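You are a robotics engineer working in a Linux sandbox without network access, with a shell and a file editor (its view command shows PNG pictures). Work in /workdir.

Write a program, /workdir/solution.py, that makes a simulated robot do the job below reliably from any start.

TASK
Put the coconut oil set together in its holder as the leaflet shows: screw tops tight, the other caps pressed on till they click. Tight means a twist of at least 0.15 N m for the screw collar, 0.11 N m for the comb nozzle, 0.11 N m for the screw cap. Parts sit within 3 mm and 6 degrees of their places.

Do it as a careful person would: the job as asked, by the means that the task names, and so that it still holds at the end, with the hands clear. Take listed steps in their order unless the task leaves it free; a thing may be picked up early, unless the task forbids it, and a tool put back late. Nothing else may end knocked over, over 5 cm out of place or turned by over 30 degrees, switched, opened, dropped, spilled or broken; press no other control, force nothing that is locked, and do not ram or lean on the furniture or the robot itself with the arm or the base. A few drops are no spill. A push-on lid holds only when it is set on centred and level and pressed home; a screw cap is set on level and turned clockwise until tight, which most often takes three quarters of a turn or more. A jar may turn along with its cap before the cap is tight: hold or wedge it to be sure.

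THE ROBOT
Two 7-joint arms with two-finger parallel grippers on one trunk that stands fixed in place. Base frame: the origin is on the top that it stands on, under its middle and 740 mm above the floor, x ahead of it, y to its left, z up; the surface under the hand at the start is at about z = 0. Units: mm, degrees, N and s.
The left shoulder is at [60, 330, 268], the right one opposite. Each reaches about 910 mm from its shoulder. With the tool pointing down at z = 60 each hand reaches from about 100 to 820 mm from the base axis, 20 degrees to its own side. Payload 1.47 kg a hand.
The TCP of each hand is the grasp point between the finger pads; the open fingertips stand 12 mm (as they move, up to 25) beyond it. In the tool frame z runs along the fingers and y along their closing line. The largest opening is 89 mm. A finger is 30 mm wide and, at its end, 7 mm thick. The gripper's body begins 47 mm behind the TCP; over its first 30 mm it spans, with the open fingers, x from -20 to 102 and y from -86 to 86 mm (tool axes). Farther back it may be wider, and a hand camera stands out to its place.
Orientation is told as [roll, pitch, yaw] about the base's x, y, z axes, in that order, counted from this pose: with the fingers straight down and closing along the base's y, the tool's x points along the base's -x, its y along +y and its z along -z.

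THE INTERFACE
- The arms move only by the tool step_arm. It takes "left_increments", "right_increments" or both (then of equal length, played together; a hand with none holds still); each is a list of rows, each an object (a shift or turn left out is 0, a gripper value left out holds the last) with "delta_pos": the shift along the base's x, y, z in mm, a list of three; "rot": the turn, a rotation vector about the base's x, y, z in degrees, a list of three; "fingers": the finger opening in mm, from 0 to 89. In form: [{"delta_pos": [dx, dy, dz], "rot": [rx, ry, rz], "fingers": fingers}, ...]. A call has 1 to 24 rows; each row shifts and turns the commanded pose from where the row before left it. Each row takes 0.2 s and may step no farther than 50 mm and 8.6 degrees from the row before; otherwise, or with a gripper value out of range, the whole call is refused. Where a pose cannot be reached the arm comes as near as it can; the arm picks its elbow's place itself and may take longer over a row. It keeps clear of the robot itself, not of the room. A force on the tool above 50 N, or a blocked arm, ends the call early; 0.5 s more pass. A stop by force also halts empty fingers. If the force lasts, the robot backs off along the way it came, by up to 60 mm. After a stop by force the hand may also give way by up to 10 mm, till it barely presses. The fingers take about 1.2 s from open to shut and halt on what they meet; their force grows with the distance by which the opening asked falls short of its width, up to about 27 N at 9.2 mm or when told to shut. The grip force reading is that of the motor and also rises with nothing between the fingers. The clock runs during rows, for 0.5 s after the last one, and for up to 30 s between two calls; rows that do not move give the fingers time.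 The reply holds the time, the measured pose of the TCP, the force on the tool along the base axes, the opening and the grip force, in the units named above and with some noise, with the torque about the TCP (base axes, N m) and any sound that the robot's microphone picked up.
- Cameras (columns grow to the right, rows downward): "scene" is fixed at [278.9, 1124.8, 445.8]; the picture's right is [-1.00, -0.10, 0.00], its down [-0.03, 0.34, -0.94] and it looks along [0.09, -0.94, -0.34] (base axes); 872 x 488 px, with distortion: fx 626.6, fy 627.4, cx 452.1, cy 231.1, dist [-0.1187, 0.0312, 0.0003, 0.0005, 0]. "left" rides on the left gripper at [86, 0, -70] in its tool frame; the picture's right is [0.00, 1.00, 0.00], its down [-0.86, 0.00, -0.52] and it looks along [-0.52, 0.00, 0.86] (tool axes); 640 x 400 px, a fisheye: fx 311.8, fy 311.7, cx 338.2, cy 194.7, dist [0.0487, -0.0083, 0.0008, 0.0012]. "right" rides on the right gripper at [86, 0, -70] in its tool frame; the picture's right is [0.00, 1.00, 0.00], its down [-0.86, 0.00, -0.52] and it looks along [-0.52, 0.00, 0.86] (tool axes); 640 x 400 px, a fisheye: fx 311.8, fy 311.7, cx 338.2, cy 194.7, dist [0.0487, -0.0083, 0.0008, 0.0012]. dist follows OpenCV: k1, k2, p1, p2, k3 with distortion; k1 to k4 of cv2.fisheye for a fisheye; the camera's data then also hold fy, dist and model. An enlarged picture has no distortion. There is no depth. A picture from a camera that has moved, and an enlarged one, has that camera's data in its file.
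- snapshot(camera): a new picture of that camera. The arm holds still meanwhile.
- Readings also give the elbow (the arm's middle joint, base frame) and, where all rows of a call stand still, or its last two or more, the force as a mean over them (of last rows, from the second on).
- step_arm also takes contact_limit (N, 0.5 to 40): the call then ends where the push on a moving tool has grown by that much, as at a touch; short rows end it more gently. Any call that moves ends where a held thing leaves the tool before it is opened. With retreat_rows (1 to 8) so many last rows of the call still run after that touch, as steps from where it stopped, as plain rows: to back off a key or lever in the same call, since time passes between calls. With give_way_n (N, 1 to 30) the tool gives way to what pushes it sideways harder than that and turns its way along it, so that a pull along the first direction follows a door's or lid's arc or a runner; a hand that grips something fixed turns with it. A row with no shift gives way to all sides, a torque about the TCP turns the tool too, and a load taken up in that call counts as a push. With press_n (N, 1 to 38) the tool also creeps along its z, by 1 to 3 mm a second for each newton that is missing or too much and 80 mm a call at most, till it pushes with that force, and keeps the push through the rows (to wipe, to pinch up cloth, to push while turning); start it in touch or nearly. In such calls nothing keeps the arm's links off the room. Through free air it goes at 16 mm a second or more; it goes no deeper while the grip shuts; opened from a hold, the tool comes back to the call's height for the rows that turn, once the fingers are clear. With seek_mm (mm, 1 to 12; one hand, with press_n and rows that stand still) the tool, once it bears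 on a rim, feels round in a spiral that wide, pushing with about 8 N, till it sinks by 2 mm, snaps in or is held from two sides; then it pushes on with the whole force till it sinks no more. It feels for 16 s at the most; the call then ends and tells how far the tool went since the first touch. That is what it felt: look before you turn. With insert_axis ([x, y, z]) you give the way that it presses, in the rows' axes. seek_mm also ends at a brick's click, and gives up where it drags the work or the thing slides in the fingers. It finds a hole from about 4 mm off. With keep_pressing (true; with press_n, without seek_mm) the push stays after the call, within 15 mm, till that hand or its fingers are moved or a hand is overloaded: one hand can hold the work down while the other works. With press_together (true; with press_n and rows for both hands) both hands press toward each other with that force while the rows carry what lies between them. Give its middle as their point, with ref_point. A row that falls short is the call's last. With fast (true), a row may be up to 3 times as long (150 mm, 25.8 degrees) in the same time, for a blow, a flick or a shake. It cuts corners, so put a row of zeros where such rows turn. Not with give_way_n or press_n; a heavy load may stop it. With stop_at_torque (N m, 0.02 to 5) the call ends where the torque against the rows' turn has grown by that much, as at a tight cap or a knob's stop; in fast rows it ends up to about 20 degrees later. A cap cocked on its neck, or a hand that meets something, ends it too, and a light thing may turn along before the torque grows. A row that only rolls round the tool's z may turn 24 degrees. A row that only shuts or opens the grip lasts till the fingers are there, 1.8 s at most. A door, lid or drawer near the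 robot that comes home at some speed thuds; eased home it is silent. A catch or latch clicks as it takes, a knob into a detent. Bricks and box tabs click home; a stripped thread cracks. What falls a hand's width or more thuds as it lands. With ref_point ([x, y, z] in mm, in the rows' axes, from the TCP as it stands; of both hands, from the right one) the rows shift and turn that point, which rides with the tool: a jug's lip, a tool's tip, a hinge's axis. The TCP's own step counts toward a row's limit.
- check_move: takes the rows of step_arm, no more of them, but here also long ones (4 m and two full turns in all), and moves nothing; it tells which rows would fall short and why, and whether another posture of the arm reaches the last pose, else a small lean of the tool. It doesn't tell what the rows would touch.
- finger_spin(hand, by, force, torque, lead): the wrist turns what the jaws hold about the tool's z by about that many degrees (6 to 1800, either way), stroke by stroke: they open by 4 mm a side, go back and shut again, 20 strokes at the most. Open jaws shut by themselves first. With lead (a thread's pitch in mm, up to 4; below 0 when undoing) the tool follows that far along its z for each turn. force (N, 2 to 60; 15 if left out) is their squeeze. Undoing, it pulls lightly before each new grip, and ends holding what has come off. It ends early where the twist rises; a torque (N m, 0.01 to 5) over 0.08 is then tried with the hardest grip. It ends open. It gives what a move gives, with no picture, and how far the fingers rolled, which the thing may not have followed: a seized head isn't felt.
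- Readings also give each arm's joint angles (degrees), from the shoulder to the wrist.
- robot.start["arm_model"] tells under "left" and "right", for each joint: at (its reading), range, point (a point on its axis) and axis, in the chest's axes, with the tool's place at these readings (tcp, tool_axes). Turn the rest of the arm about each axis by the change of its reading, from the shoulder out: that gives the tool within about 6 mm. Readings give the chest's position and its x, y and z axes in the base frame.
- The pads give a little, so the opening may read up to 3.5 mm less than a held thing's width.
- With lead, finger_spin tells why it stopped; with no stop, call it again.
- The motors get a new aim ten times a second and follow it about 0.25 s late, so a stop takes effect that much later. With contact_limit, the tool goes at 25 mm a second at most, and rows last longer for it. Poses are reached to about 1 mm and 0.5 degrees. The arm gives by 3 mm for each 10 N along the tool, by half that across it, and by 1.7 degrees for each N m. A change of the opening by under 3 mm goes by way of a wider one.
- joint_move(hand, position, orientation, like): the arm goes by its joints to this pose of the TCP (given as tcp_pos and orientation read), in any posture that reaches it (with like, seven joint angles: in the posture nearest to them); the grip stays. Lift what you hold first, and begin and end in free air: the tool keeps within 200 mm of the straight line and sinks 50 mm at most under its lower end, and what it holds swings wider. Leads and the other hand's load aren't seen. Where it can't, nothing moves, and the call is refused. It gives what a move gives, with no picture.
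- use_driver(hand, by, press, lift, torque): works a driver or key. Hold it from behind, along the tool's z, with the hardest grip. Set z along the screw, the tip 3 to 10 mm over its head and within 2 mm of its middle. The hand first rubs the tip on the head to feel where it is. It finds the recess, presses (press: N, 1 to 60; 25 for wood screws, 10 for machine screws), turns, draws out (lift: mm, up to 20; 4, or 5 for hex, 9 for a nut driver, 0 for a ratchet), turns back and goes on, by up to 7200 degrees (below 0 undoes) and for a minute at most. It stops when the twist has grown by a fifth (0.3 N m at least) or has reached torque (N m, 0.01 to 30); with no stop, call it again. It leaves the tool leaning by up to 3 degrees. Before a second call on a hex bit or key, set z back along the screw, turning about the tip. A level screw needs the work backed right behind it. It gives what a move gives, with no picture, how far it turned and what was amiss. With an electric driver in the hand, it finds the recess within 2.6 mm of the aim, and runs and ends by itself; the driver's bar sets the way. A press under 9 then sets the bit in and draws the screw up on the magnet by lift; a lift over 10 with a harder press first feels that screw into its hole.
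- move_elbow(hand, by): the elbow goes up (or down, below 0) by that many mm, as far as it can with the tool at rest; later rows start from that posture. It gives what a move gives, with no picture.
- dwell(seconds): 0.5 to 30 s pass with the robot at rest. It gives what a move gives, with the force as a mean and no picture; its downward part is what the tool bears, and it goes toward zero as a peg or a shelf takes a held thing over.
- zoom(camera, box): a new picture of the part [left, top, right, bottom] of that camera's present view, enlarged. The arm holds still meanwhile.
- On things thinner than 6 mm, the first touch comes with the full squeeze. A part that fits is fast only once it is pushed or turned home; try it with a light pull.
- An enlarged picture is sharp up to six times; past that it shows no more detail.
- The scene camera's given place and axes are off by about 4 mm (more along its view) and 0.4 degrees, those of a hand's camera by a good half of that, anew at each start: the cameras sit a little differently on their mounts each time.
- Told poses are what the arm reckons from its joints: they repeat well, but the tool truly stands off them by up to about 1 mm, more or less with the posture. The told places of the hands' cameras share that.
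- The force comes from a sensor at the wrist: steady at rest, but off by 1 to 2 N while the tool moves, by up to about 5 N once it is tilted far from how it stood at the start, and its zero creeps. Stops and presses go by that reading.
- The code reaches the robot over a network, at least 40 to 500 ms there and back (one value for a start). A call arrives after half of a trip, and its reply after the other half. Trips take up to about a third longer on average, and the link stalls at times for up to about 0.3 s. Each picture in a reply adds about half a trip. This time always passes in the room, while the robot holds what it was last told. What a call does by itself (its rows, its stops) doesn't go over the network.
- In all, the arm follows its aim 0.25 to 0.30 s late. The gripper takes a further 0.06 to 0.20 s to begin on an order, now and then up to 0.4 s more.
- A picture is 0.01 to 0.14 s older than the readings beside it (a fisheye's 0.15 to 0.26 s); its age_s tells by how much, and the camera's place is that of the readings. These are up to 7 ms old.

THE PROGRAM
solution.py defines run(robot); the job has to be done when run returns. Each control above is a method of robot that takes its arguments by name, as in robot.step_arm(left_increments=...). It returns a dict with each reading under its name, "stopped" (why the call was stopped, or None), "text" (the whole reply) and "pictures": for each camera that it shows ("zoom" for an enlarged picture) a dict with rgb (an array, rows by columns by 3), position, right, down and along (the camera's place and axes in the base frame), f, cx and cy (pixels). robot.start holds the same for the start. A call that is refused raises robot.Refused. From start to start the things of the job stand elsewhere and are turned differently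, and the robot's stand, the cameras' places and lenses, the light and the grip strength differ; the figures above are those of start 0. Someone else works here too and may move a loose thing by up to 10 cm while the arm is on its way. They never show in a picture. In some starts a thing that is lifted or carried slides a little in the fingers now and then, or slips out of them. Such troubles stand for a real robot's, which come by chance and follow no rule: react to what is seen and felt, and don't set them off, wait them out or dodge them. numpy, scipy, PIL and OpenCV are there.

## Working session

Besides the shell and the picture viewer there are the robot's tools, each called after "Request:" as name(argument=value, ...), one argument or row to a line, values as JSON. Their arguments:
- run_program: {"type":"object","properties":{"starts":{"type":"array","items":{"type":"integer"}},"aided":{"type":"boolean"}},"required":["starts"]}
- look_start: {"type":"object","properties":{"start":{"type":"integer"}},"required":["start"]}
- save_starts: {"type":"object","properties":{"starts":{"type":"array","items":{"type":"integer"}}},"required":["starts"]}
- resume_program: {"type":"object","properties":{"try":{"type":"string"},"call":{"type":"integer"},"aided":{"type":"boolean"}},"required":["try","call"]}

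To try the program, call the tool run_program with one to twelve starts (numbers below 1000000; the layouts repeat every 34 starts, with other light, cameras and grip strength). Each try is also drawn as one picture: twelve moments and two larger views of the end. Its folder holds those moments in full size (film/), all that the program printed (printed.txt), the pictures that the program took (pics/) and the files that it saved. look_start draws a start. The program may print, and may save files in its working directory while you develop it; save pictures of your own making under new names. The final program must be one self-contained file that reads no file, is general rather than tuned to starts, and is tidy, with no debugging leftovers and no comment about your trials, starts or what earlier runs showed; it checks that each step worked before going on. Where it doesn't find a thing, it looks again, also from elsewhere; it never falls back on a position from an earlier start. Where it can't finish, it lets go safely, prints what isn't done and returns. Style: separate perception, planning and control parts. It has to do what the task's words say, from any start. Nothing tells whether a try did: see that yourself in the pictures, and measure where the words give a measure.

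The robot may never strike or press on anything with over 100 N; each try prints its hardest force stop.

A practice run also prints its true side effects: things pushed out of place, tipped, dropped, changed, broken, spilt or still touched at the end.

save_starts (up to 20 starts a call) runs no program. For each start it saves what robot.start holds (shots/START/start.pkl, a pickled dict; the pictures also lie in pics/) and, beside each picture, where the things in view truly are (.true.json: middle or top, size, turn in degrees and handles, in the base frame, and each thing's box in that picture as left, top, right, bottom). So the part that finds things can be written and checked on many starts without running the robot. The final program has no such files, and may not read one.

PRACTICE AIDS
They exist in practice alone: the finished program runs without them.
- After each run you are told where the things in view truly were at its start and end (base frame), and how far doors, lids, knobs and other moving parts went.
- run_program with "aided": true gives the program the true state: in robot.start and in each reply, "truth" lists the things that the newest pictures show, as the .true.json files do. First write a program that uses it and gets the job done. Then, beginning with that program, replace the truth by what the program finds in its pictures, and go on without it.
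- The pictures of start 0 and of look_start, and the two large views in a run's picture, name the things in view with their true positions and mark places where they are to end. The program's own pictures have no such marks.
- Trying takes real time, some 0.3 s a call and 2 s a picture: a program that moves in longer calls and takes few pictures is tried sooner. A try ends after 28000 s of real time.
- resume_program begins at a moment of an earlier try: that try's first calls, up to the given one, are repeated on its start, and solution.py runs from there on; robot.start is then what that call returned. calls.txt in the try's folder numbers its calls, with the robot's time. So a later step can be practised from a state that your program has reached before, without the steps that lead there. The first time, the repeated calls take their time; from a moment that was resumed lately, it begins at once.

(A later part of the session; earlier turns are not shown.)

```bash
cd /workdir && wc -l src/*.py tools/*.py
```

```text
    18 src/00_head.py
   163 src/10_geometry.py
   145 src/20_robot.py
    33 src/25_parts.py
   110 src/30_camera.py
    41 src/32_colours.py
   109 src/34_shapes.py
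    84 src/35_things.py
    86 src/36_fitting.py
   167 src/40_survey.py
    82 src/42_closeups.py
   173 src/50_planning.py
    50 src/52_world.py
   258 src/54_plans.py
    43 src/56_views.py
    96 src/60_control.py
    33 src/62_eye.py
    99 src/64_crew.py
   128 src/66_scout.py
    45 tools/aid.py
    14 tools/blk.py
     6 tools/build.py
    17 tools/bundle.py
    17 tools/cal1.py
    32 tools/cal2.py
    40 tools/cal3.py
    33 tools/chk1.py
    24 tools/chk2.py
    23 tools/col.py
    17 tools/comp.py
    82 tools/dbg.py
    12 tools/dev.py
     7 tools/exp.py
    41 tools/fake.py
    23 tools/feas.py
    65 tools/geo.py
    30 tools/kin0.py
   105 tools/lab.py
    49 tools/lib0.py
    16 tools/montage.py
    11 tools/noz.py
    18 tools/ortho.py
    18 tools/rectify.py
    26 tools/rv.py
     2 tools/shape.py
    25 tools/side.py
    20 tools/sv1.py
    19 tools/sv2.py
    28 tools/tab.py
  2783 total
```

```bash
cd /workdir && cat src/00_head.py src/10_geometry.py src/20_robot.py src/25_parts.py
```

```text
"""Puts the coconut oil set together in its holder."""

import copy
import functools
import heapq
import itertools
from typing import NamedTuple

import cv2
import numpy as np
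from scipy import ndimage
from scipy.optimize import least_squares, minimize
from scipy.spatial import ConvexHull
from scipy.spatial.transform import Rotation


class Trouble(Exception):
    """A step did not work; the caller may try it again."""


# ======================================================================================
# Geometry
# ======================================================================================

UP = np.array([0.0, 0.0, 1.0])
FINGERS_DOWN = np.diag([-1.0, 1.0, -1.0])


def unit(v):
    v = np.asarray(v, float)
    return v / (np.linalg.norm(v, axis=-1, keepdims=True) + 1e-12)


def wrap(angle, period=360.0):
    return (angle + period / 2) % period - period / 2


def heading(v):
    return np.degrees(np.arctan2(v[..., 1], v[..., 0]))


def level(angle):
    """The horizontal unit vector with this heading."""
    return np.array([np.cos(np.radians(angle)), np.sin(np.radians(angle)), 0.0])


COMPASS = np.array([level(a) for a in range(0, 360, 30)])


def turn(vector):
    """The rotation matrix of a rotation vector in degrees."""
    return Rotation.from_rotvec(vector, degrees=True).as_matrix()


def turn_vector(matrix):
    return Rotation.from_matrix(matrix).as_rotvec(degrees=True)


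class Pose:
    """A rigid placement; `a @ b` chains two of them, `a @ points` moves points."""

    def __init__(self, p=(0, 0, 0), R=None):
        self.p = np.array(p, float)
        self.R = np.eye(3) if R is None else np.array(R, float)

    @classmethod
    def upright(cls, p, yaw=0.0):
        return cls(p, turn(UP * yaw))

    @classmethod
    def tool(cls, p, facing, lean=0.0):
        """Fingers down with the camera towards `facing`; a lean > 0 lifts the camera."""
        return cls(p, turn(UP * (facing + 180)) @ turn([0, lean, 0]) @ FINGERS_DOWN)

    @classmethod
    def from_reading(cls, position, orientation):
        return cls(position, Rotation.from_euler("xyz", orientation, degrees=True).as_matrix() @ FINGERS_DOWN)

    def reading(self):
        return self.p.tolist(), Rotation.from_matrix(self.R @ FINGERS_DOWN).as_euler("xyz", degrees=True).tolist()

    def __matmul__(self, other):
        if isinstance(other, Pose):
            return Pose(self.R @ other.p + self.p, self.R @ other.R)
        return np.asarray(other, float) @ self.R.T + self.p

    def inverse(self):
        return Pose(-self.R.T @ self.p, self.R.T)

    def shifted(self, by):
        return Pose(self.p + by, self.R)

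    def turned(self, vector, about):
        rotation = turn(vector)
        return Pose(about + rotation @ (self.p - about), rotation @ self.R)

    @property
    def yaw(self):
        return float(heading(self.R[:, 0]))

    @property
    def lean(self):
        """Of a tool pose: by how much the camera's side is lifted."""
        return float(np.degrees(np.arcsin(np.clip(self.R[2, 0], -1, 1))))

    @property
    def tilt(self):
        return float(np.degrees(np.arccos(np.clip(self.R[2, 2], -1, 1))))


class Box:
    """A box that stands on its pose's origin."""

    def __init__(self, pose, size, pad=0.0):
        self.half = np.array(size, float) / 2
        self.pose, self.pad = pose @ Pose(UP * self.half[2]), pad

    def distance(self, points):
        d = np.abs((points - self.pose.p) @ self.pose.R) - self.half
        return np.linalg.norm(np.maximum(d, 0), axis=-1) + np.minimum(d.max(-1), 0) - self.pad

    def outline(self):
        return self.pose @ (np.array(list(itertools.product((-1, 0, 1), repeat=3))) * self.half)


class Cylinder:
    """A cylinder round its pose's z, between two heights."""

    def __init__(self, pose, radius, low, high, pad=0.0):
        self.pose, self.radius, self.low, self.high, self.pad = pose, radius, low, high, pad

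    def distance(self, points):
        local = (points - self.pose.p) @ self.pose.R
        out = np.hypot(local[..., 0], local[..., 1]) - self.radius
        over = np.maximum(self.low - local[..., 2], local[..., 2] - self.high)
        return np.hypot(np.maximum(out, 0), np.maximum(over, 0)) + np.minimum(np.maximum(out, over), 0) - self.pad

    def outline(self):
        return self.pose @ (np.linspace(UP * self.low, UP * self.high, 3)[:, None] + self.radius * COMPASS).reshape(-1, 3)


class Capsule:
    def __init__(self, a, b, radius, pad=0.0):
        self.a, self.b, self.radius, self.pad = np.array(a, float), np.array(b, float), radius, pad

    def distance(self, points):
        return segment_distance(points, self.a, self.b) - self.radius - self.pad

    def outline(self):
        ball = unit([v for v in itertools.product((-1, 0, 1), repeat=3) if any(v)]) * self.radius
        return (np.linspace(self.a, self.b, 5)[:, None] + ball).reshape(-1, 3)


class Hull:
    """The convex hull of some corners."""

    def __init__(self, corners, pad=0.0):
        self.corners, self.pad = np.array(corners, float), pad
        self.faces = np.unique(ConvexHull(self.corners).equations.round(6), axis=0)

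    def distance(self, points):
        return (points @ self.faces[:, :3].T + self.faces[:, 3]).max(-1) - self.pad

    def outline(self):
        return np.linspace(self.corners[:, None], self.corners, 5).reshape(-1, 3)


class Wall:
    """All that lies beyond a plane."""

    def __init__(self, normal, offset):
        self.normal, self.offset = normal, offset

    def distance(self, points):
        return self.offset - points @ self.normal


def segment_distance(points, a, b):
    along, offset = b - a, points - a
    share = np.clip((offset * along).sum(-1) / ((along * along).sum(-1) + 1e-9), 0, 1)
    return np.linalg.norm(offset - share[..., None] * along, axis=-1)


# ======================================================================================
# The robot's own shape and kinematics
# ======================================================================================

HANDS = ("left", "right")
FULL_OPENING = 89.0
PALM = -48.0
FINGER_HALF_WIDTH = 15.0
SELF_GAP = 12.0
JOINT_STIFFNESS = np.array([550, 1200, 1000, 800, 500, 800, 500]) * 1000.0
TOOL_SOFTNESS = np.array([0.15, 0.15, 0.3])


def fingertip(opening):
    """How far the fingertips stand beyond the TCP; they swing on 55 mm links."""
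    return float(np.sqrt(55.0 ** 2 - (opening / 2 - 9.0) ** 2) - 30.0)


@functools.lru_cache(maxsize=None)
def hand_balls(opening):
    """Balls (x, y, z, radius) that fill the gripper, in the tool frame."""
    tip, half = fingertip(opening), opening / 2
    pivot = np.array([half + 14, tip - 46])
    knuckle = np.array([np.interp(opening, [0, 40, 60, 89], [44, 62, 69, 78]),
                        np.interp(opening, [0, 40, 60, 89], [-42, -50, -57, -69])])
    balls = []
    for side in (-1, 1):
        balls += [(x, side * (half + 3.5), tip - z, 3.5) for x in (-12, -6, 0, 6, 12) for z in (3.5, 9)]
        balls += [(x, side * (half + 7.5), tip - z, 7.5) for x in (-9, 0, 9) for z in (17, 27, 37, 46)]
        balls += [(0, side * y, z, 10) for y, z in np.linspace(pivot, knuckle, 4)[1:]]
        balls += [(0, side * (knuckle[0] + 45) / 2, (knuckle[1] - 85) / 2, 10)]
        balls += [(x, side * y, PALM - 10, 10) for x in (-14, 14) for y in (8, 25, 42)]
        balls += [(0, side * 26, -80, 28), (0, side * 20, -105, 34), (0, side * 13, -132, 38)]
        balls += [(-43, side * 7, z, 18) for z in (-96, -112)] + [(0, side * 44, -172, 14)]
    balls += [(0, 0, z, 40) for z in (-160, -190, -220, -250)] + [(93, 0, -85, 19)]
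    balls += [(x, 0, z, 8) for x, z in np.linspace((42, -125), (78, -100), 4)]
    return np.array(balls, float)


def stand_solids(shoulders):
    """The mast between the arms and the arms' fixed columns."""
    mast = Pose((0, 10, 0))
    solids = [Cylinder(mast, 52, 0, 52, SELF_GAP), Cylinder(mast, 40, 0, 80, SELF_GAP),
              Box(mast.shifted([-20, 0, 76]), (194, 66, 26), SELF_GAP),
              Cylinder(mast.shifted([-80, 0, 0]), 38, 76, 114, SELF_GAP),
              Capsule((-12, 10, 98), (-230, 10, 990), 20, SELF_GAP)]
    for x, y, _ in shoulders:
        foot = Pose((x, y, 0))
        solids += [Cylinder(foot, 49, 0, 230, SELF_GAP), Cylinder(foot, 64, 0, 12, SELF_GAP),
                   Box(foot.shifted([-75, 0, 5]), (64, 56, 38), SELF_GAP)]
    return solids


class Chain:
    """One arm's kinematics; joint angles come in batches, one posture a row."""

    def __init__(self, model, chest):
        self.at = np.array(model["at"], float)
        self.low, self.high = np.array(model["range"], float).T
        self.points = chest @ model["point"]
        self.axes = unit(model["axis"]) @ chest.R.T
        self.tool = chest @ Pose(model["tcp"], Rotation.from_matrix(np.transpose(model["tool_axes"])).as_matrix())
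        self.skews = np.array([np.cross(np.eye(3), axis) for axis in self.axes])
        self.shoulder = self.points[0]
        self.sense = float(np.sign(self.axes[0, 2]))

    def forward(self, q):
        """The tool's positions and axes, and a point on and the axis of every joint."""
        angles = np.radians(np.atleast_2d(q) - self.at)[..., None, None]
        R, t = np.tile(np.eye(3), (len(angles), 1, 1)), np.zeros((len(angles), 3))
        points, axes = [], []
        for i, skew in enumerate(self.skews):
            points.append(R @ self.points[i] + t)
            axes.append(R @ self.axes[i])
            R = R @ (np.eye(3) + np.sin(angles[:, i]) * skew + (1 - np.cos(angles[:, i])) * (skew @ skew))
            t = points[-1] - R @ self.points[i]
        return R @ self.tool.p + t, R @ self.tool.R, np.stack(points, 1), np.stack(axes, 1)

    def pose(self, q):
        p, R = self.forward(q)[:2]
        return Pose(p[0], R[0])

    def solve(self, p, R, seeds, rounds=25):
        """The postures nearest to the seeds that bring the tool to p and R, and which do."""
        q = np.array(np.atleast_2d(seeds), float)
        for done in range(rounds + 1):
            at, axes_now, points, axes = self.forward(q)
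            miss = np.c_[(p - at) / 300, Rotation.from_matrix(R @ axes_now.transpose(0, 2, 1)).as_rotvec()]
            reached = np.linalg.norm(miss, axis=1) < 1e-3
            if done == rounds or reached.all():
                return q, reached
            J = np.concatenate([np.cross(axes, at[:, None] - points) / 300, axes], 2)
            step = np.degrees(J @ np.linalg.solve(J.transpose(0, 2, 1) @ J + 2e-4 * np.eye(6), miss[..., None]))[..., 0]
            q = np.clip(q + step * np.minimum(1, 20 / (np.abs(step).max(1, keepdims=True) + 1e-9)),
                        self.low + 4, self.high - 4)

    def give(self, q, force):
        """How far a force on the tool shifts (mm) and turns (degrees) it."""
        at, R, points, axes = (v[0] for v in self.forward(q))
        levers = np.cross(axes, at - points)
        bends = levers @ force / JOINT_STIFFNESS
        return bends @ levers + R @ (force @ R * TOOL_SOFTNESS), np.degrees(bends @ axes)

    def seed(self, pose, swing=0.0):
        """A first guess with the elbow up, or swung to one side."""
        wrist = pose.p - 247 * pose.R[:, 2] - self.shoulder
        azimuth = heading(wrist)
        outward, rise = np.hypot(*wrist[:2]) - 76, wrist[2]
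        span = np.clip(np.hypot(outward, rise), 150, 640)
        lean = 90 - np.degrees(np.arctan2(rise, outward) + np.arccos((298 ** 2 + span ** 2 - 351 ** 2) / (596 * span)))
        bend = 180 - np.degrees(np.arccos((298 ** 2 + 351 ** 2 - span ** 2) / (596 * 351)))
        q = np.array([0, lean - 10, 0, min(bend + 23, 176), 0, 167 - lean - bend, 0], float)
        facing = heading(np.cross(pose.R[:, 1], -UP))
        q[[0, 2, 6]] = self.sense * np.array([wrap(azimuth + swing), -swing, -wrap(facing - azimuth)])
        return np.clip(q, self.low + 4, self.high - 4)

    def links(self, q):
        """The tool's positions and axes, and the links as capsules (ends, ends, radii), shoulder first."""
        p, R, points, axes = self.forward(q)
        shoulder, elbow, wrist = points[:, 0], points[:, 3], points[:, 4]
        side, hinge, nod = self.sense * axes[:, 1], self.sense * axes[:, 3], axes[:, 5]
        upper, fore = unit(points[:, 2] - shoulder), axes[:, 4]
        fore = fore * np.sign(((wrist - elbow) * fore).sum(1, keepdims=True))
        corners = [shoulder - 16 * side, shoulder + 65 * side, shoulder + 65 * side + 110 * upper,
                   shoulder + 110 * upper, shoulder + 200 * upper - 15 * hinge, elbow + 8 * hinge,
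                   elbow - 80 * hinge, wrist - 270 * fore - 10 * hinge, wrist - 130 * fore, wrist - 28 * nod,
                   wrist + 28 * nod, p - 247 * R[:, :, 2]]
        radii = np.array([52, 52, 50, 48, 48, 48, 50, 44, 44, 43, 41], float)
        corners = np.stack(corners, 1)
        return p, R, (corners[:, :-1], corners[:, 1:], radii)

    def link_solids(self, q):
        starts, ends, radii = self.links(q)[2]
        return [Capsule(a, b, r, SELF_GAP) for a, b, r in zip(starts[0], ends[0], radii)]

    def solids(self, q, opening):
        """The whole arm in one posture, as an obstacle."""
        tool = self.pose(q)
        wide = max(52.0, opening / 2 + 45)
        hand = [((0, 0, -247), (0, 0, -80), 54), ((40, 0, -125), (93, 0, -85), 20), ((0, 0, -80), (0, 0, 10), 25),
                ((0, 25 - wide, -55), (0, wide - 25, -55), 28)]
        hand += [((0, y, -40), (0, y, 10), 18) for y in (-opening / 2 - 7, opening / 2 + 7)]
        return self.link_solids(q) + [Capsule(tool @ a, tool @ b, r, SELF_GAP) for a, b, r in hand]


# ======================================================================================
# The set
# ======================================================================================

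class Part(NamedTuple):
    """One part of the set. Heights count from a part's foot, along its axis."""

    title: str
    onto: str           # what it is fitted to
    how: str            # "set", "press" or "screw"
    seat: float         # the height of its foot over that thing's foot when it is home
    travel: float       # how far above its seat it may first bear, once it has found its way
    width: float        # between the fingers
    reach: float        # the height that the fingertips go down to
    waist: float        # the height at which it is gripped when it lies
    twist: float = 0.0  # what counts as tight, in N m


PARTS = {
    "brown": Part("brown bottle", "holder", "set", 8, 2.5, 42, 48, 42),
    "white": Part("white bottle", "holder", "set", 8, 2.5, 36, 55, 52),
    "blue": Part("blue bottle", "holder", "set", 8, 2.5, 28, 36, 38),
    "pump": Part("pump", "brown", "set", 29.7, 2.5, 12, 62.5, 66),
    "roller": Part("roller ball insert", "blue", "press", 66, 3.5, 15, 7.5, 11),
    "cap": Part("screw cap", "blue", "screw", 60.3, 9.0, 23, 8, 21, 0.11),
    "collar": Part("screw collar", "brown", "screw", 76.5, 9.0, 27, 3, 9, 0.15),
    "nozzle": Part("comb nozzle", "white", "screw", 87, 9.0, 27, 4, 8, 0.11),
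    "tip": Part("tip cap", "nozzle", "press", 62, 4.0, 13, 3, 11),
    "button": Part("pump button", "pump", "press", 75.5, 4.0, 16, 3, 11),
    "hood": Part("pump hood", "collar", "press", 15.5, 3.0, 26, 12, 25),
}
```

```bash
cd /workdir && cat src/50_planning.py src/52_world.py
```

```text
# ======================================================================================
# Planning
# ======================================================================================

TRAVEL_GAP = 18.0
LINK_SHARES = ((0, 0.0), (0, 1.0), (1, 0.5), (2, 0.0), (2, 0.5), (3, 0.0), (3, 0.5), (4, 0.0), (4, 0.5), (5, 0.0),
               (5, 0.5), (6, 0.0), (6, 0.5), (7, 0.0), (7, 0.33), (7, 0.67), (8, 0.0), (8, 0.33), (8, 0.67),
               (9, 0.0), (9, 1.0), (10, 0.5))


class Body:
    """One arm with its fingers at some opening and perhaps a load, among obstacles."""

    def __init__(self, chain, solids, opening, load=None):
        self.chain, self.solids = chain, solids
        self.balls = hand_balls(float(round(opening)))
        self.own = len(self.balls)
        if load is not None:
            self.balls = np.vstack([self.balls, load])
        self.link, self.share = np.array(LINK_SHARES).T
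        self.link = self.link.astype(int)

    def hand_gap(self, p, R):
        """The room round the hand alone, for many tool poses."""
        centres = np.einsum("nij,mj->nmi", R, self.balls[:, :3]) + p[:, None]
        radii = self.balls[:, 3]
        over_table = centres[..., 2] - radii + np.where(radii < 8, 22.0, -4.0)
        over_table[:, self.own:] = (centres[..., 2] - radii)[:, self.own:]
        return np.minimum(over_table.min(1), self._least(centres, radii, self.solids))

    def _spheres(self, q):
        """The tool's positions and axes, the links as capsules, and spheres (centres, radii) that fill the links."""
        p, R, (starts, ends, radii) = self.chain.links(q)
        centres = starts[:, self.link] + self.share[:, None] * (ends - starts)[:, self.link]
        return p, R, (starts, ends, radii), (centres, radii[self.link])

    def gap_to(self, q, solids):
        """The least distance between the arm and these solids, for many postures."""
        p, R, _, (centres, sizes) = self._spheres(q)
        hand = np.einsum("nij,mj->nmi", R, self.balls[:, :3]) + p[:, None]
        return self._least(np.concatenate([centres, hand], 1), np.r_[sizes, self.balls[:, 3]], solids)

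    def gap(self, q):
        """The least distance between the arm and anything else, for many postures."""
        p, R, (starts, ends, radii), (centres, sizes) = self._spheres(q)
        others = [s for s in self.solids if s.distance(self.chain.shoulder - 100 * UP) > 0]
        gap = np.minimum(self.hand_gap(p, R), (centres[..., 2] - sizes).min(1) - 20)
        gap = np.minimum(gap, self._least(centres[:, self.link < 4], sizes[self.link < 4], others))
        gap = np.minimum(gap, self._least(centres[:, self.link >= 4], sizes[self.link >= 4], self.solids))
        big = self.balls[self.balls[:, 3] >= 7]
        far = np.concatenate([centres[:, self.link >= 8], np.einsum("nij,mj->nmi", R, big[:, :3]) + p[:, None]], 1)
        far_sizes = np.r_[sizes[self.link >= 8], big[:, 3]]
        for i in range(5):
            apart = segment_distance(far, starts[:, i, None], ends[:, i, None]) - far_sizes - radii[i] - SELF_GAP
            gap = np.minimum(gap, apart.min(1))
        return gap

    @staticmethod
    def _least(centres, radii, solids, enough=60.0):
        middle = centres.mean(1)
        reach = (np.linalg.norm(centres - middle[:, None], axis=2) + radii).max(1)
        gap = np.full(len(centres), enough)
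        for solid in solids:
            near = solid.distance(middle) - reach < gap
            if near.any():
                gap[near] = np.minimum(gap[near], (solid.distance(centres[near]) - radii).min(1))
        return gap

    def follow(self, tracks, swings=(0,), start=None):
        """Tries every track of tool poses, with the elbow swung in several ways or from one posture.

        Returns (score, gap, track's index, postures), best first, of those that can be followed.
        """
        p = np.array([[pose.p for pose in track] for track in tracks])
        R = np.array([[pose.R for pose in track] for track in tracks])
        room = self.hand_gap(p.reshape(-1, 3), R.reshape(-1, 3, 3)).reshape(len(tracks), -1).min(1)
        tries = [(i, swing) for i in np.flatnonzero(room > 0) for swing in swings]
        if not tries:
            return []
        index, swing = np.array(tries).T
        q = np.array([self.chain.seed(tracks[i][0], s) if start is None else start for i, s in tries])
        alive, gap, postures = np.arange(len(q)), np.full(len(q), np.inf), np.zeros((len(q), p.shape[1], 7))
        for k in range(p.shape[1]):
            postures[alive, k], reached = self.chain.solve(p[index[alive], k], R[index[alive], k], q[alive])
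            alive = alive[reached & ((k == 0) | (np.abs(postures[alive, k] - q[alive]).max(1) < 50))]
            if not len(alive):
                return []
            q = postures[:, k]
            gap[alive] = np.minimum(gap[alive], self.gap(q[alive]))
            alive = alive[gap[alive] > 0]
            if not len(alive):
                return []
        slack = np.minimum(postures - self.chain.low, self.chain.high - postures).min(1)
        strain = np.maximum(0, [15, 10, 15, 8, 15, 15, 45] - slack).sum(1) + np.maximum(0, 45 - postures[:, :, 3].min(1))
        score = np.minimum(gap, 25) - 0.4 * strain - 0.1 * np.abs(swing) - 0.01 * np.abs(postures[:, 0, 6])
        return sorted(((score[i], gap[i], index[i], postures[i]) for i in alive), key=lambda option: -option[0])

    def sweep(self, a, b):
        """Postures close enough together to stand for the joint motion from a to b."""
        p, R = self.chain.forward(np.linspace(a, b, 7))[:2]
        marks = np.stack([p, p - 250 * R[:, :, 2], p + 100 * R[:, :, 0]])
        length = max(np.linalg.norm(np.diff(marks, axis=1), axis=2).sum(1).max(), 3 * np.abs(b - a)[:3].max())
        return np.linspace(a, b, int(length / 14) + 3)

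    def route(self, start, goal, up=None):
        """Postures to pass through from start to goal, or None; `up` (tool frame) is to stay upright."""
        nodes = [np.array(start, float), np.array(goal, float)]
        needs = np.minimum(self.gap(nodes) - 2, TRAVEL_GAP)

        def free(i, j):
            q = self.sweep(nodes[i], nodes[j])
            if up is not None and (self.chain.forward(q)[1] @ up)[:, 2].min() < 0.9:
                return False
            return self.gap(q).min() >= min(needs[i], needs[j])

        if free(0, 1):
            return nodes[1:]
        for thorough in (False, True):
            vias = self._vias(nodes[0], nodes[1], thorough)
            gaps = self.gap(vias)
            least = 6 if thorough else TRAVEL_GAP
            nodes = nodes[:2] + list(vias[gaps > least])
            needs = np.r_[needs[:2], np.minimum(gaps[gaps > least] - 2, least)]
            path = cheapest_path(np.array(nodes), free)
            if path:
                return [nodes[i] for i in path[1:]]
        return None

    def _vias(self, start, goal, thorough):
        """Postures above, inside and outside the two ends, and half way between them."""
        shoulder, seeds, poses = self.chain.shoulder, [], []
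        for q, other in ((start, goal), (goal, start), ((start + goal) / 2, goal)):
            here = self.chain.pose(q)
            out = (here.p - shoulder) * [1, 1, 0]
            azimuth, radius = heading(out), np.linalg.norm(out)
            roll = -self.chain.sense * np.array([q[6], other[6], 0])
            heights = (here.p[2] + 50, 250, 340, 430) if thorough else (180, 250, 370)
            for height, reach in itertools.product(heights, (radius, 280, 400, 520) if thorough else (radius, 340)):
                for swerve in (0, -20, 20) if thorough else (0,):
                    p = (shoulder + reach * level(azimuth + swerve)) * [1, 1, 0] + UP * height
                    poses.append(Pose(p, turn(UP * swerve) @ here.R))
                    seeds.append(q)
                    if not swerve:
                        poses += [Pose.tool(p, azimuth + r, here.lean) for r in roll]
                        seeds += [self.chain.seed(pose) for pose in poses[-3:]]
        q, reached = self.chain.solve(np.array([x.p for x in poses]), np.array([x.R for x in poses]), seeds)
        return q[reached]


def cheapest_path(nodes, free, budget=500):
    """A* from node 0 to node 1 that tests an edge only when it comes to use it."""
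    cost = np.linalg.norm((nodes[:, None] - nodes) * [1, 1, 0.6, 0.7, 0.4, 0.3, 0.25], axis=2)
    queue, came_from = [(0.0, 0.0, 0, 0)], {}
    while queue and budget > 0:
        _, spent, node, before = heapq.heappop(queue)
        if node in came_from:
            continue
        if node != before:
            budget -= 1
            if not free(before, node):
                continue
        came_from[node] = before
        if node == 1:
            path = [1]
            while path[-1]:
                path.append(came_from[path[-1]])
            return path[::-1]
        for other in set(range(len(nodes))) - set(came_from):
            total = spent + cost[node, other] + 15
            heapq.heappush(queue, (total + 2 * cost[other, 1], total, other, node))
    return None


class World:
    """Where the things are, as far as they have been found."""

    def __init__(self, table):
        self.table = table
        self.places = {}

    def covers(self, skip=()):
        return [(SHAPES[name], pose) for name, pose in self.places.items() if name not in skip]

    def solids(self, skip=()):
        """All that an arm has to keep clear of, besides the robot."""
        return self.table.walls() + [piece.solid(pose, 6.0 if name == "leaflet" else 1.0) for name, pose in self.places.items()
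                                     if name not in skip for piece in SHAPES[name].pieces]

    def blanket(self):
        """A layer over the table in which a thing may stand that has not been seen there."""
        return Wall(-UP, -100.0 if "leaflet" in self.places else -280.0)

    def seat(self, name):
        """The pose of a part that is home."""
        part = PARTS[name]
        return self.places[part.onto] @ Pose((POCKETS.get(name, (0,))[0], 0, part.seat))

    def is_over_its_seat(self, name):
        if not {name, PARTS[name].onto} <= self.places.keys():
            return False
        offset = self.places[name].p - self.seat(name).p
        return np.hypot(*offset[:2]) < 5 and -4 < offset[2] < 16 and self.places[name].tilt < 20

    def in_line_with(self, point):
        """The parts whose feet lie straight above or below a point."""
        return [name for name, pose in self.places.items() if name in PARTS and np.linalg.norm((pose.p - point)[:2]) < 8]

    def top(self, names):
        return max((self.places[name] @ SHAPES[name].corners)[:, 2].max() for name in names)

    def borne_by(self, name):
        """The parts that stand in or on a thing, and those that stand on them."""
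        borne = [other for other, part in PARTS.items() if part.onto == name and self.is_over_its_seat(other)]
        return borne + [further for other in borne for further in self.borne_by(other)]

    def move(self, name, pose):
        """Notes a thing's new place; what it bears goes with it."""
        if name in self.places:
            change = pose @ self.places[name].inverse()
            self.places.update({other: change @ self.places[other] for other in self.borne_by(name)})
        self.places[name] = pose
```

```bash
cd /workdir && cat src/54_plans.py src/56_views.py
```

```text
SWINGS = (0, -30, 30, -60, 60)
SPARE_OPENING = 14.0
ROLL_LIMIT = 152.0
TRAVEL_HEIGHT = 122.0
HOVER = {"roller": 22.0, "nozzle": 20.0}
LEANS = (0, -15, 15, -30, 30, 45, -45, 60, 70)
GOOD_SCORE = 3.0


class Move(NamedTuple):
    """A way to a tool pose: from a height at which the arm may travel to a hover, and on in a straight line."""

    hand: str
    high: Pose
    hover: Pose
    goal: Pose
    postures: np.ndarray
    score: float


class Leg(NamedTuple):
    """How a part is picked up, and where it is then set down on the table unless it goes to its seat."""

    pick: Move
    spot: np.ndarray | None
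    score: float


def other_hand(hand):
    return HANDS[1 - HANDS.index(hand)]


def regrip_opening(name):
    return 50.0 if name == "nozzle" else PARTS[name].width + 10


def is_upright(pose):
    return pose.tilt < 20


def is_inverted(pose):
    return pose.tilt > 160


def lowest(name, pose):
    return (pose @ SHAPES[name].corners)[:, 2].min()


def grasp(name, pose, facing, lean):
    """The tool pose that grips a part, reckoned from the fingertips' lower corner."""
    part = PARTS[name]
    tool = Pose.tool((0, 0, 0), facing, lean)
    side = -np.sign(lean) or 1.0
    if is_upright(pose) or is_inverted(pose):
        foot = pose @ (0, 0, part.reach if is_upright(pose) else SHAPES[name].height - 3)
        corner = foot + side * level(facing) * FINGER_HALF_WIDTH * max(0.0, 1 - abs(lean) / 45)
    else:
        corner = pose @ (0, 0, part.waist)
        corner[2] = max(1.0, corner[2] - 14)
    return tool.shifted(corner - tool @ (side * FINGER_HALF_WIDTH, 0, fingertip(part.width)))


def facings(name, pose, lean):
    """The headings that the camera may have in a grasp; a lying part is gripped so that it can be raised."""
    if not (is_upright(pose) or is_inverted(pose)):
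        return np.array([heading(pose.R[:, 2]) + 180 * (lean > 0)])
    if name == "nozzle":
        return pose.yaw + np.add.outer([0, 180], [0, -13, 13, -26, 26]).ravel()
    return pose.yaw + np.arange(0, 360, 90 if name in POCKETS else 15)


def load_balls(name, grip):
    """Balls (x, y, z, radius) that fill a held part, in the tool frame."""
    corners = SHAPES[name].corners
    radius = np.hypot(corners[:, 0], corners[:, 1]).max()
    heights = np.linspace(radius / 2, SHAPES[name].height - radius / 2, 5)
    return np.c_[grip @ np.outer(heights, UP), np.full(5, radius)]


def lowest_finger_point(tool, opening):
    return (tool @ [(x, 0, fingertip(opening)) for x in (-FINGER_HALF_WIDTH, FINGER_HALF_WIDTH)])[:, 2].min()


def between(a, b):
    return Pose((a.p + b.p) / 2, a.R)


def best_of(options):
    return max(filter(None, options), key=lambda option: option.score, default=None)


def first_good(options):
    """The first option that is good enough, or else the best."""
    poor = []
    for option in filter(None, options):
        if option.score > GOOD_SCORE:
            return option
        poor.append(option)
    return best_of(poor)


class Planner:
    """Chooses hands, grasps and postures. The hand that is not at work waits in one of its resting postures."""

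    def __init__(self, world, chains):
        self.world, self.chains = world, chains
        self.stand = stand_solids([chain.shoulder for chain in chains.values()])
        self.rests = {hand: self._rests(hand) for hand in HANDS}

    def body(self, hand, opening, skip=(), load=None, others=(), travelling=False):
        """The arm among its obstacles; of the other arm, only the shoulder counts unless `others` are given."""
        shoulder = self.chains[other_hand(hand)].shoulder
        solids = self.world.solids(skip) + self.stand + (list(others) or [Capsule(shoulder, shoulder + 60 * UP, 52, SELF_GAP)])
        return Body(self.chains[hand], solids + [self.world.blanket()] * travelling, opening, load)

    def _rests(self, hand):
        """Postures with the hand high up round its own shoulder, each with the arm's solids."""
        chain = self.chains[hand]
        body = Body(chain, self.world.table.walls() + self.stand + [Wall(-UP, -290.0)], FULL_OPENING)
        poses = [Pose.tool(chain.shoulder + reach * level(a) + UP * rise, a)
                 for reach, rise in ((260, 150), (410, 110)) for a in range(-160, 161, 20)]
        return [(q[0], chain.solids(q[0], FULL_OPENING)) for _, gap, _, q in body.follow([[pose] for pose in poses]) if gap > 25]

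    def room(self, hand, postures, solids):
        """How far these postures of an arm stay from the solids."""
        return Body(self.chains[hand], [], FULL_OPENING).gap_to(np.atleast_2d(postures), solids).min()

    def rests_for(self, hand, postures, now):
        """The other arm's resting postures that leave room for these postures, the handiest first."""
        rated = [(self.room(hand, postures, solids), q) for q, solids in self.rests[other_hand(hand)]]
        rated.sort(key=lambda entry: 0.1 * np.abs(entry[1] - now)[:4].sum() - min(entry[0], 60))
        return [q for room, q in rated if room > 0]

    def _best(self, hand, body, hovers, goals, rise, bonus=0.0):
        """The best of the ways to these goals; `rise` is how far over its goal a way has to begin."""
        options = body.follow([[hover, between(hover, goal), goal] for hover, goal in zip(hovers, goals)], SWINGS)
        bonus = np.broadcast_to(bonus, len(goals))
        options.sort(key=lambda option: -option[0] - bonus[option[2]])
        asides = [np.zeros(3)] + [80 * level(a) for a in range(0, 360, 45)]
        for score, _, i, postures in options[:10]:
            hover, goal = hovers[i], goals[i]
            highs = [hover.shifted(aside + UP * max(goal.p[2] + rise - hover.p[2], 0)) for aside in asides]
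            ups = body.follow([[between(hover, high), high] for high in highs], start=postures[0])
            if ups:
                up_score, _, k, up = max(ups, key=lambda option: min(option[0], score) - 8 * (option[2] > 0))
                postures = np.vstack([up[::-1], postures])
                if any(self.room(hand, postures, solids) > 0 for _, solids in self.rests[other_hand(hand)]):
                    return Move(hand, highs[k], hover, goal, postures, min(score, up_score + 5) + bonus[i])
        return None

    def pick(self, hand, name, pose, lean=0.0):
        """The best way to take hold of a part, or None."""
        opening = PARTS[name].width + SPARE_OPENING
        goals = [grasp(name, pose, facing, lean) for facing in facings(name, pose, lean)]
        depth = (pose @ SHAPES[name].corners)[:, 2].max() + 20 - lowest_finger_point(goals[0], opening)
        if name == "pump" and is_upright(pose):
            hovers = [goal.shifted(UP * 66) for goal in goals]
        else:
            hovers = [goal.shifted(-goal.R[:, 2] * depth) for goal in goals]
        body = self.body(hand, opening, [name] + self.world.in_line_with(pose.p))
        askew = np.abs(wrap(facings(name, pose, lean) - pose.yaw, 180)) if name == "nozzle" and is_upright(pose) else 0
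        return self._best(hand, body, hovers, goals, TRAVEL_HEIGHT - lowest(name, pose), -0.1 * askew)

    def put(self, hand, name, grip, places, clear, skip=()):
        """The best way to bring a held part down into one of these poses from above the height `clear`, or None."""
        goals = [place @ grip.inverse() for place in places]
        low = lowest(name, places[0])
        body = self.body(hand, PARTS[name].width + SPARE_OPENING, [name, *skip])
        return self._best(hand, body, [goal.shifted(UP * (clear - low)) for goal in goals], goals, TRAVEL_HEIGHT - low)

    def fit(self, hand, name, grip):
        """The best way to bring a held part down to its seat, or None."""
        seat = self.world.seat(name)
        stack = [other for other in self.world.in_line_with(seat.p) if other != name]
        clear = self.world.top(stack + ["holder"]) + HOVER.get(name, 14.0)
        places = [Pose.upright(seat.p, seat.yaw + yaw) for yaw in range(0, 360, 90 if name in POCKETS else 15)]
        if PARTS[name].how != "screw":
            return self.put(hand, name, grip, places, clear, stack)
        moves = [self.put(hand, name, grip, places[k:k + 6], clear, stack) for k in range(0, len(places), 6)]
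        return best_of(self._wound_back(move, name) for move in moves if move)

    def set_down(self, hand, name, grip, spot):
        """The best way to stand a held part on the table, or to lay it there if it cannot be stood up in one go."""
        attitude = np.eye(3)
        if grip.R[2, 2] > 0.3:
            attitude = turn([0, 90, 0]) @ turn(UP * -heading(np.cross(grip.R[1], UP)))
        places = [Pose(spot, turn(UP * yaw) @ attitude) for yaw in range(0, 360, 30)]
        fingers = lowest_finger_point(places[0] @ grip.inverse(), PARTS[name].width)
        lift = max(-lowest(name, places[0]), 1.0 - fingers)
        return self.put(hand, name, grip, [place.shifted(UP * lift) for place in places], lift + 35)

    def leg(self, name):
        """The next leg of a part's way to its seat, or None."""
        pose, upright = self.world.places[name], Pose()
        leans = LEANS[:1] if PARTS[name].how == "screw" else LEANS[:5]
        fits = functools.cache(lambda hand, lean: self.fit(hand, name, grasp(name, upright, 0, lean).inverse()))
        picks = functools.cache(lambda hand, lean: self.pick(hand, name, pose, lean))

        def direct(hand, lean):
            if is_upright(pose) and fits(hand, lean) and picks(hand, lean):
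                return Leg(picks(hand, lean), None, min(fits(hand, lean).score, picks(hand, lean).score))
            return None

        def options():
            for lean in leans:
                yield best_of(direct(hand, lean) for hand in HANDS)
                fit = best_of(fits(hand, lean) for hand in HANDS)
                if fit and name != "pump" and not (direct(fit.hand, lean) and fit.score <= picks(fit.hand, lean).score):
                    yield self._relay(name, picks, fit, lean)

        return first_good(options())

    def _relay(self, name, picks, fit, fit_lean):
        """A leg to a free spot from which the hand that can fit the part can pick it up."""
        pose = self.world.places[name]
        leans = LEANS if is_upright(pose) else (50, 60, -45, 40, 70, -55)
        pick = first_good(best_of(picks(hand, lean) for hand in HANDS) for lean in leans)
        if not pick:
            return None
        for spot in self.free_spots(name, pick.hand, fit.hand)[:6]:
            moves = [self.set_down(pick.hand, name, pick.goal.inverse() @ pose, spot),
                     self.pick(fit.hand, name, Pose(spot), fit_lean)]
            if all(moves) and min(move.score for move in moves) > GOOD_SCORE:
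                return Leg(pick, spot, min(pick.score, fit.score) - 0.5)
        return None

    def free_spots(self, name, *hands):
        """Clear places on the table that suit these hands, the best first."""
        cells = self.world.table.cells[::12, ::12].reshape(-1, 3)
        solids = self.world.solids([name]) + self.stand
        room = np.min([solid.distance(cells + UP * z) for solid in solids for z in (10, 90)], 0)
        room = np.minimum(room, self.world.table.margin(cells) - 40)
        strain = sum(np.abs(np.linalg.norm((cells - self.chains[hand].shoulder)[:, :2], axis=1) - 420) for hand in hands)
        cost = strain / len(hands) + 0.1 * np.linalg.norm(cells - self.world.places[name].p, axis=1) - 2 * np.minimum(room, 130)
        return [cells[i] for i in np.argsort(cost) if room[i] > 50]

    def roll_range(self, hand, name, q, others=()):
        """How far the wrist can turn clockwise, and how far back, with the fingers open for a new grip."""
        chain = self.chains[hand]
        body = self.body(hand, regrip_opening(name), self.world.in_line_with(chain.pose(q).p) + [name], others=others)
        sign = -np.sign(chain.forward(q)[3][0, 6, 2])
        ranges = []
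        for direction in (sign, -sign):
            rolls = np.arange(0, ROLL_LIMIT - direction * q[6], 6.0)
            free = body.gap(q + np.outer(direction * rolls, np.eye(7)[6])) > 4 if len(rolls) else []
            ranges.append(6.0 * max(np.cumprod(free).sum() - 1, 0))
        return ranges

    def _wound_back(self, move, name):
        """The same move with the wrist turned back as far as it can, to leave room for screwing."""
        ahead, back = np.min([self.roll_range(move.hand, name, q) for q in move.postures[[0, 2, -1]]], 0)
        spare = max(back - 12, 0)
        high, hover, goal = (pose.turned(UP * spare, pose.p) for pose in (move.high, move.hover, move.goal))
        roll = np.eye(7)[6] * np.sign(self.chains[move.hand].forward(move.postures[0])[3][0, 6, 2])
        postures = np.vstack([move.postures + spare * roll, move.postures[-1] - np.outer(np.linspace(-back, ahead, 7), roll)])
        return Move(move.hand, high, hover, goal, postures, move.score + 0.1 * min(ahead + back - 200, 40))


COARSE = 6
SHARP_ENOUGH = 0.55


class Viewpoint(NamedTuple):
    hand: str
    q: np.ndarray
    tool: Pose


def list_viewpoints(planner):
    """Postures from which a hand's camera looks down on the table or across it."""
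    viewpoints = []
    for hand, chain in planner.chains.items():
        body = planner.body(hand, 50, travelling=True)
        tools = [Pose.tool((chain.shoulder + reach * level(a)) * [1, 1, 0] + UP * z, a + roll, lean)
                 for a in range(-150, 151, 25) for reach in (270, 410, 550) for roll in (0, -90, 90)
                 for z, lean in ((330, 25), (250, -5))]
        viewpoints += [Viewpoint(hand, q[0], tools[i]) for score, gap, i, q in body.follow([[tool] for tool in tools])
                       if gap > 30 and score > 15]
    return viewpoints


def best_viewpoint(viewpoints, table, wanted, camera_at, outlines_at):
    """The index of the viewpoint that shows the most of what is wanted (a map of the table), or None."""
    cells = table.cells[::COARSE, ::COARSE] + UP * 8

    def gains(viewpoint):
        return wanted * np.clip(sharpness(camera_at(viewpoint), cells) / (1.2 * SHARP_ENOUGH), 0, 1) ** 4

    def value(i):
        hidden = table.shadow(camera_at(viewpoints[i]).pose.p, outlines_at(viewpoints[i]), 8, COARSE)
        return gains(viewpoints[i])[~ndimage.binary_dilation(hidden)].sum()

    best, best_value = None, 0.5
    bounds = [gains(viewpoint).sum() for viewpoint in viewpoints]
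    for i in np.argsort(bounds)[::-1][:80]:
        if bounds[i] < 1.15 * best_value:
            break
        best_value, best = max((best_value, best), (value(i), i), key=lambda pair: pair[0])
    return best
```

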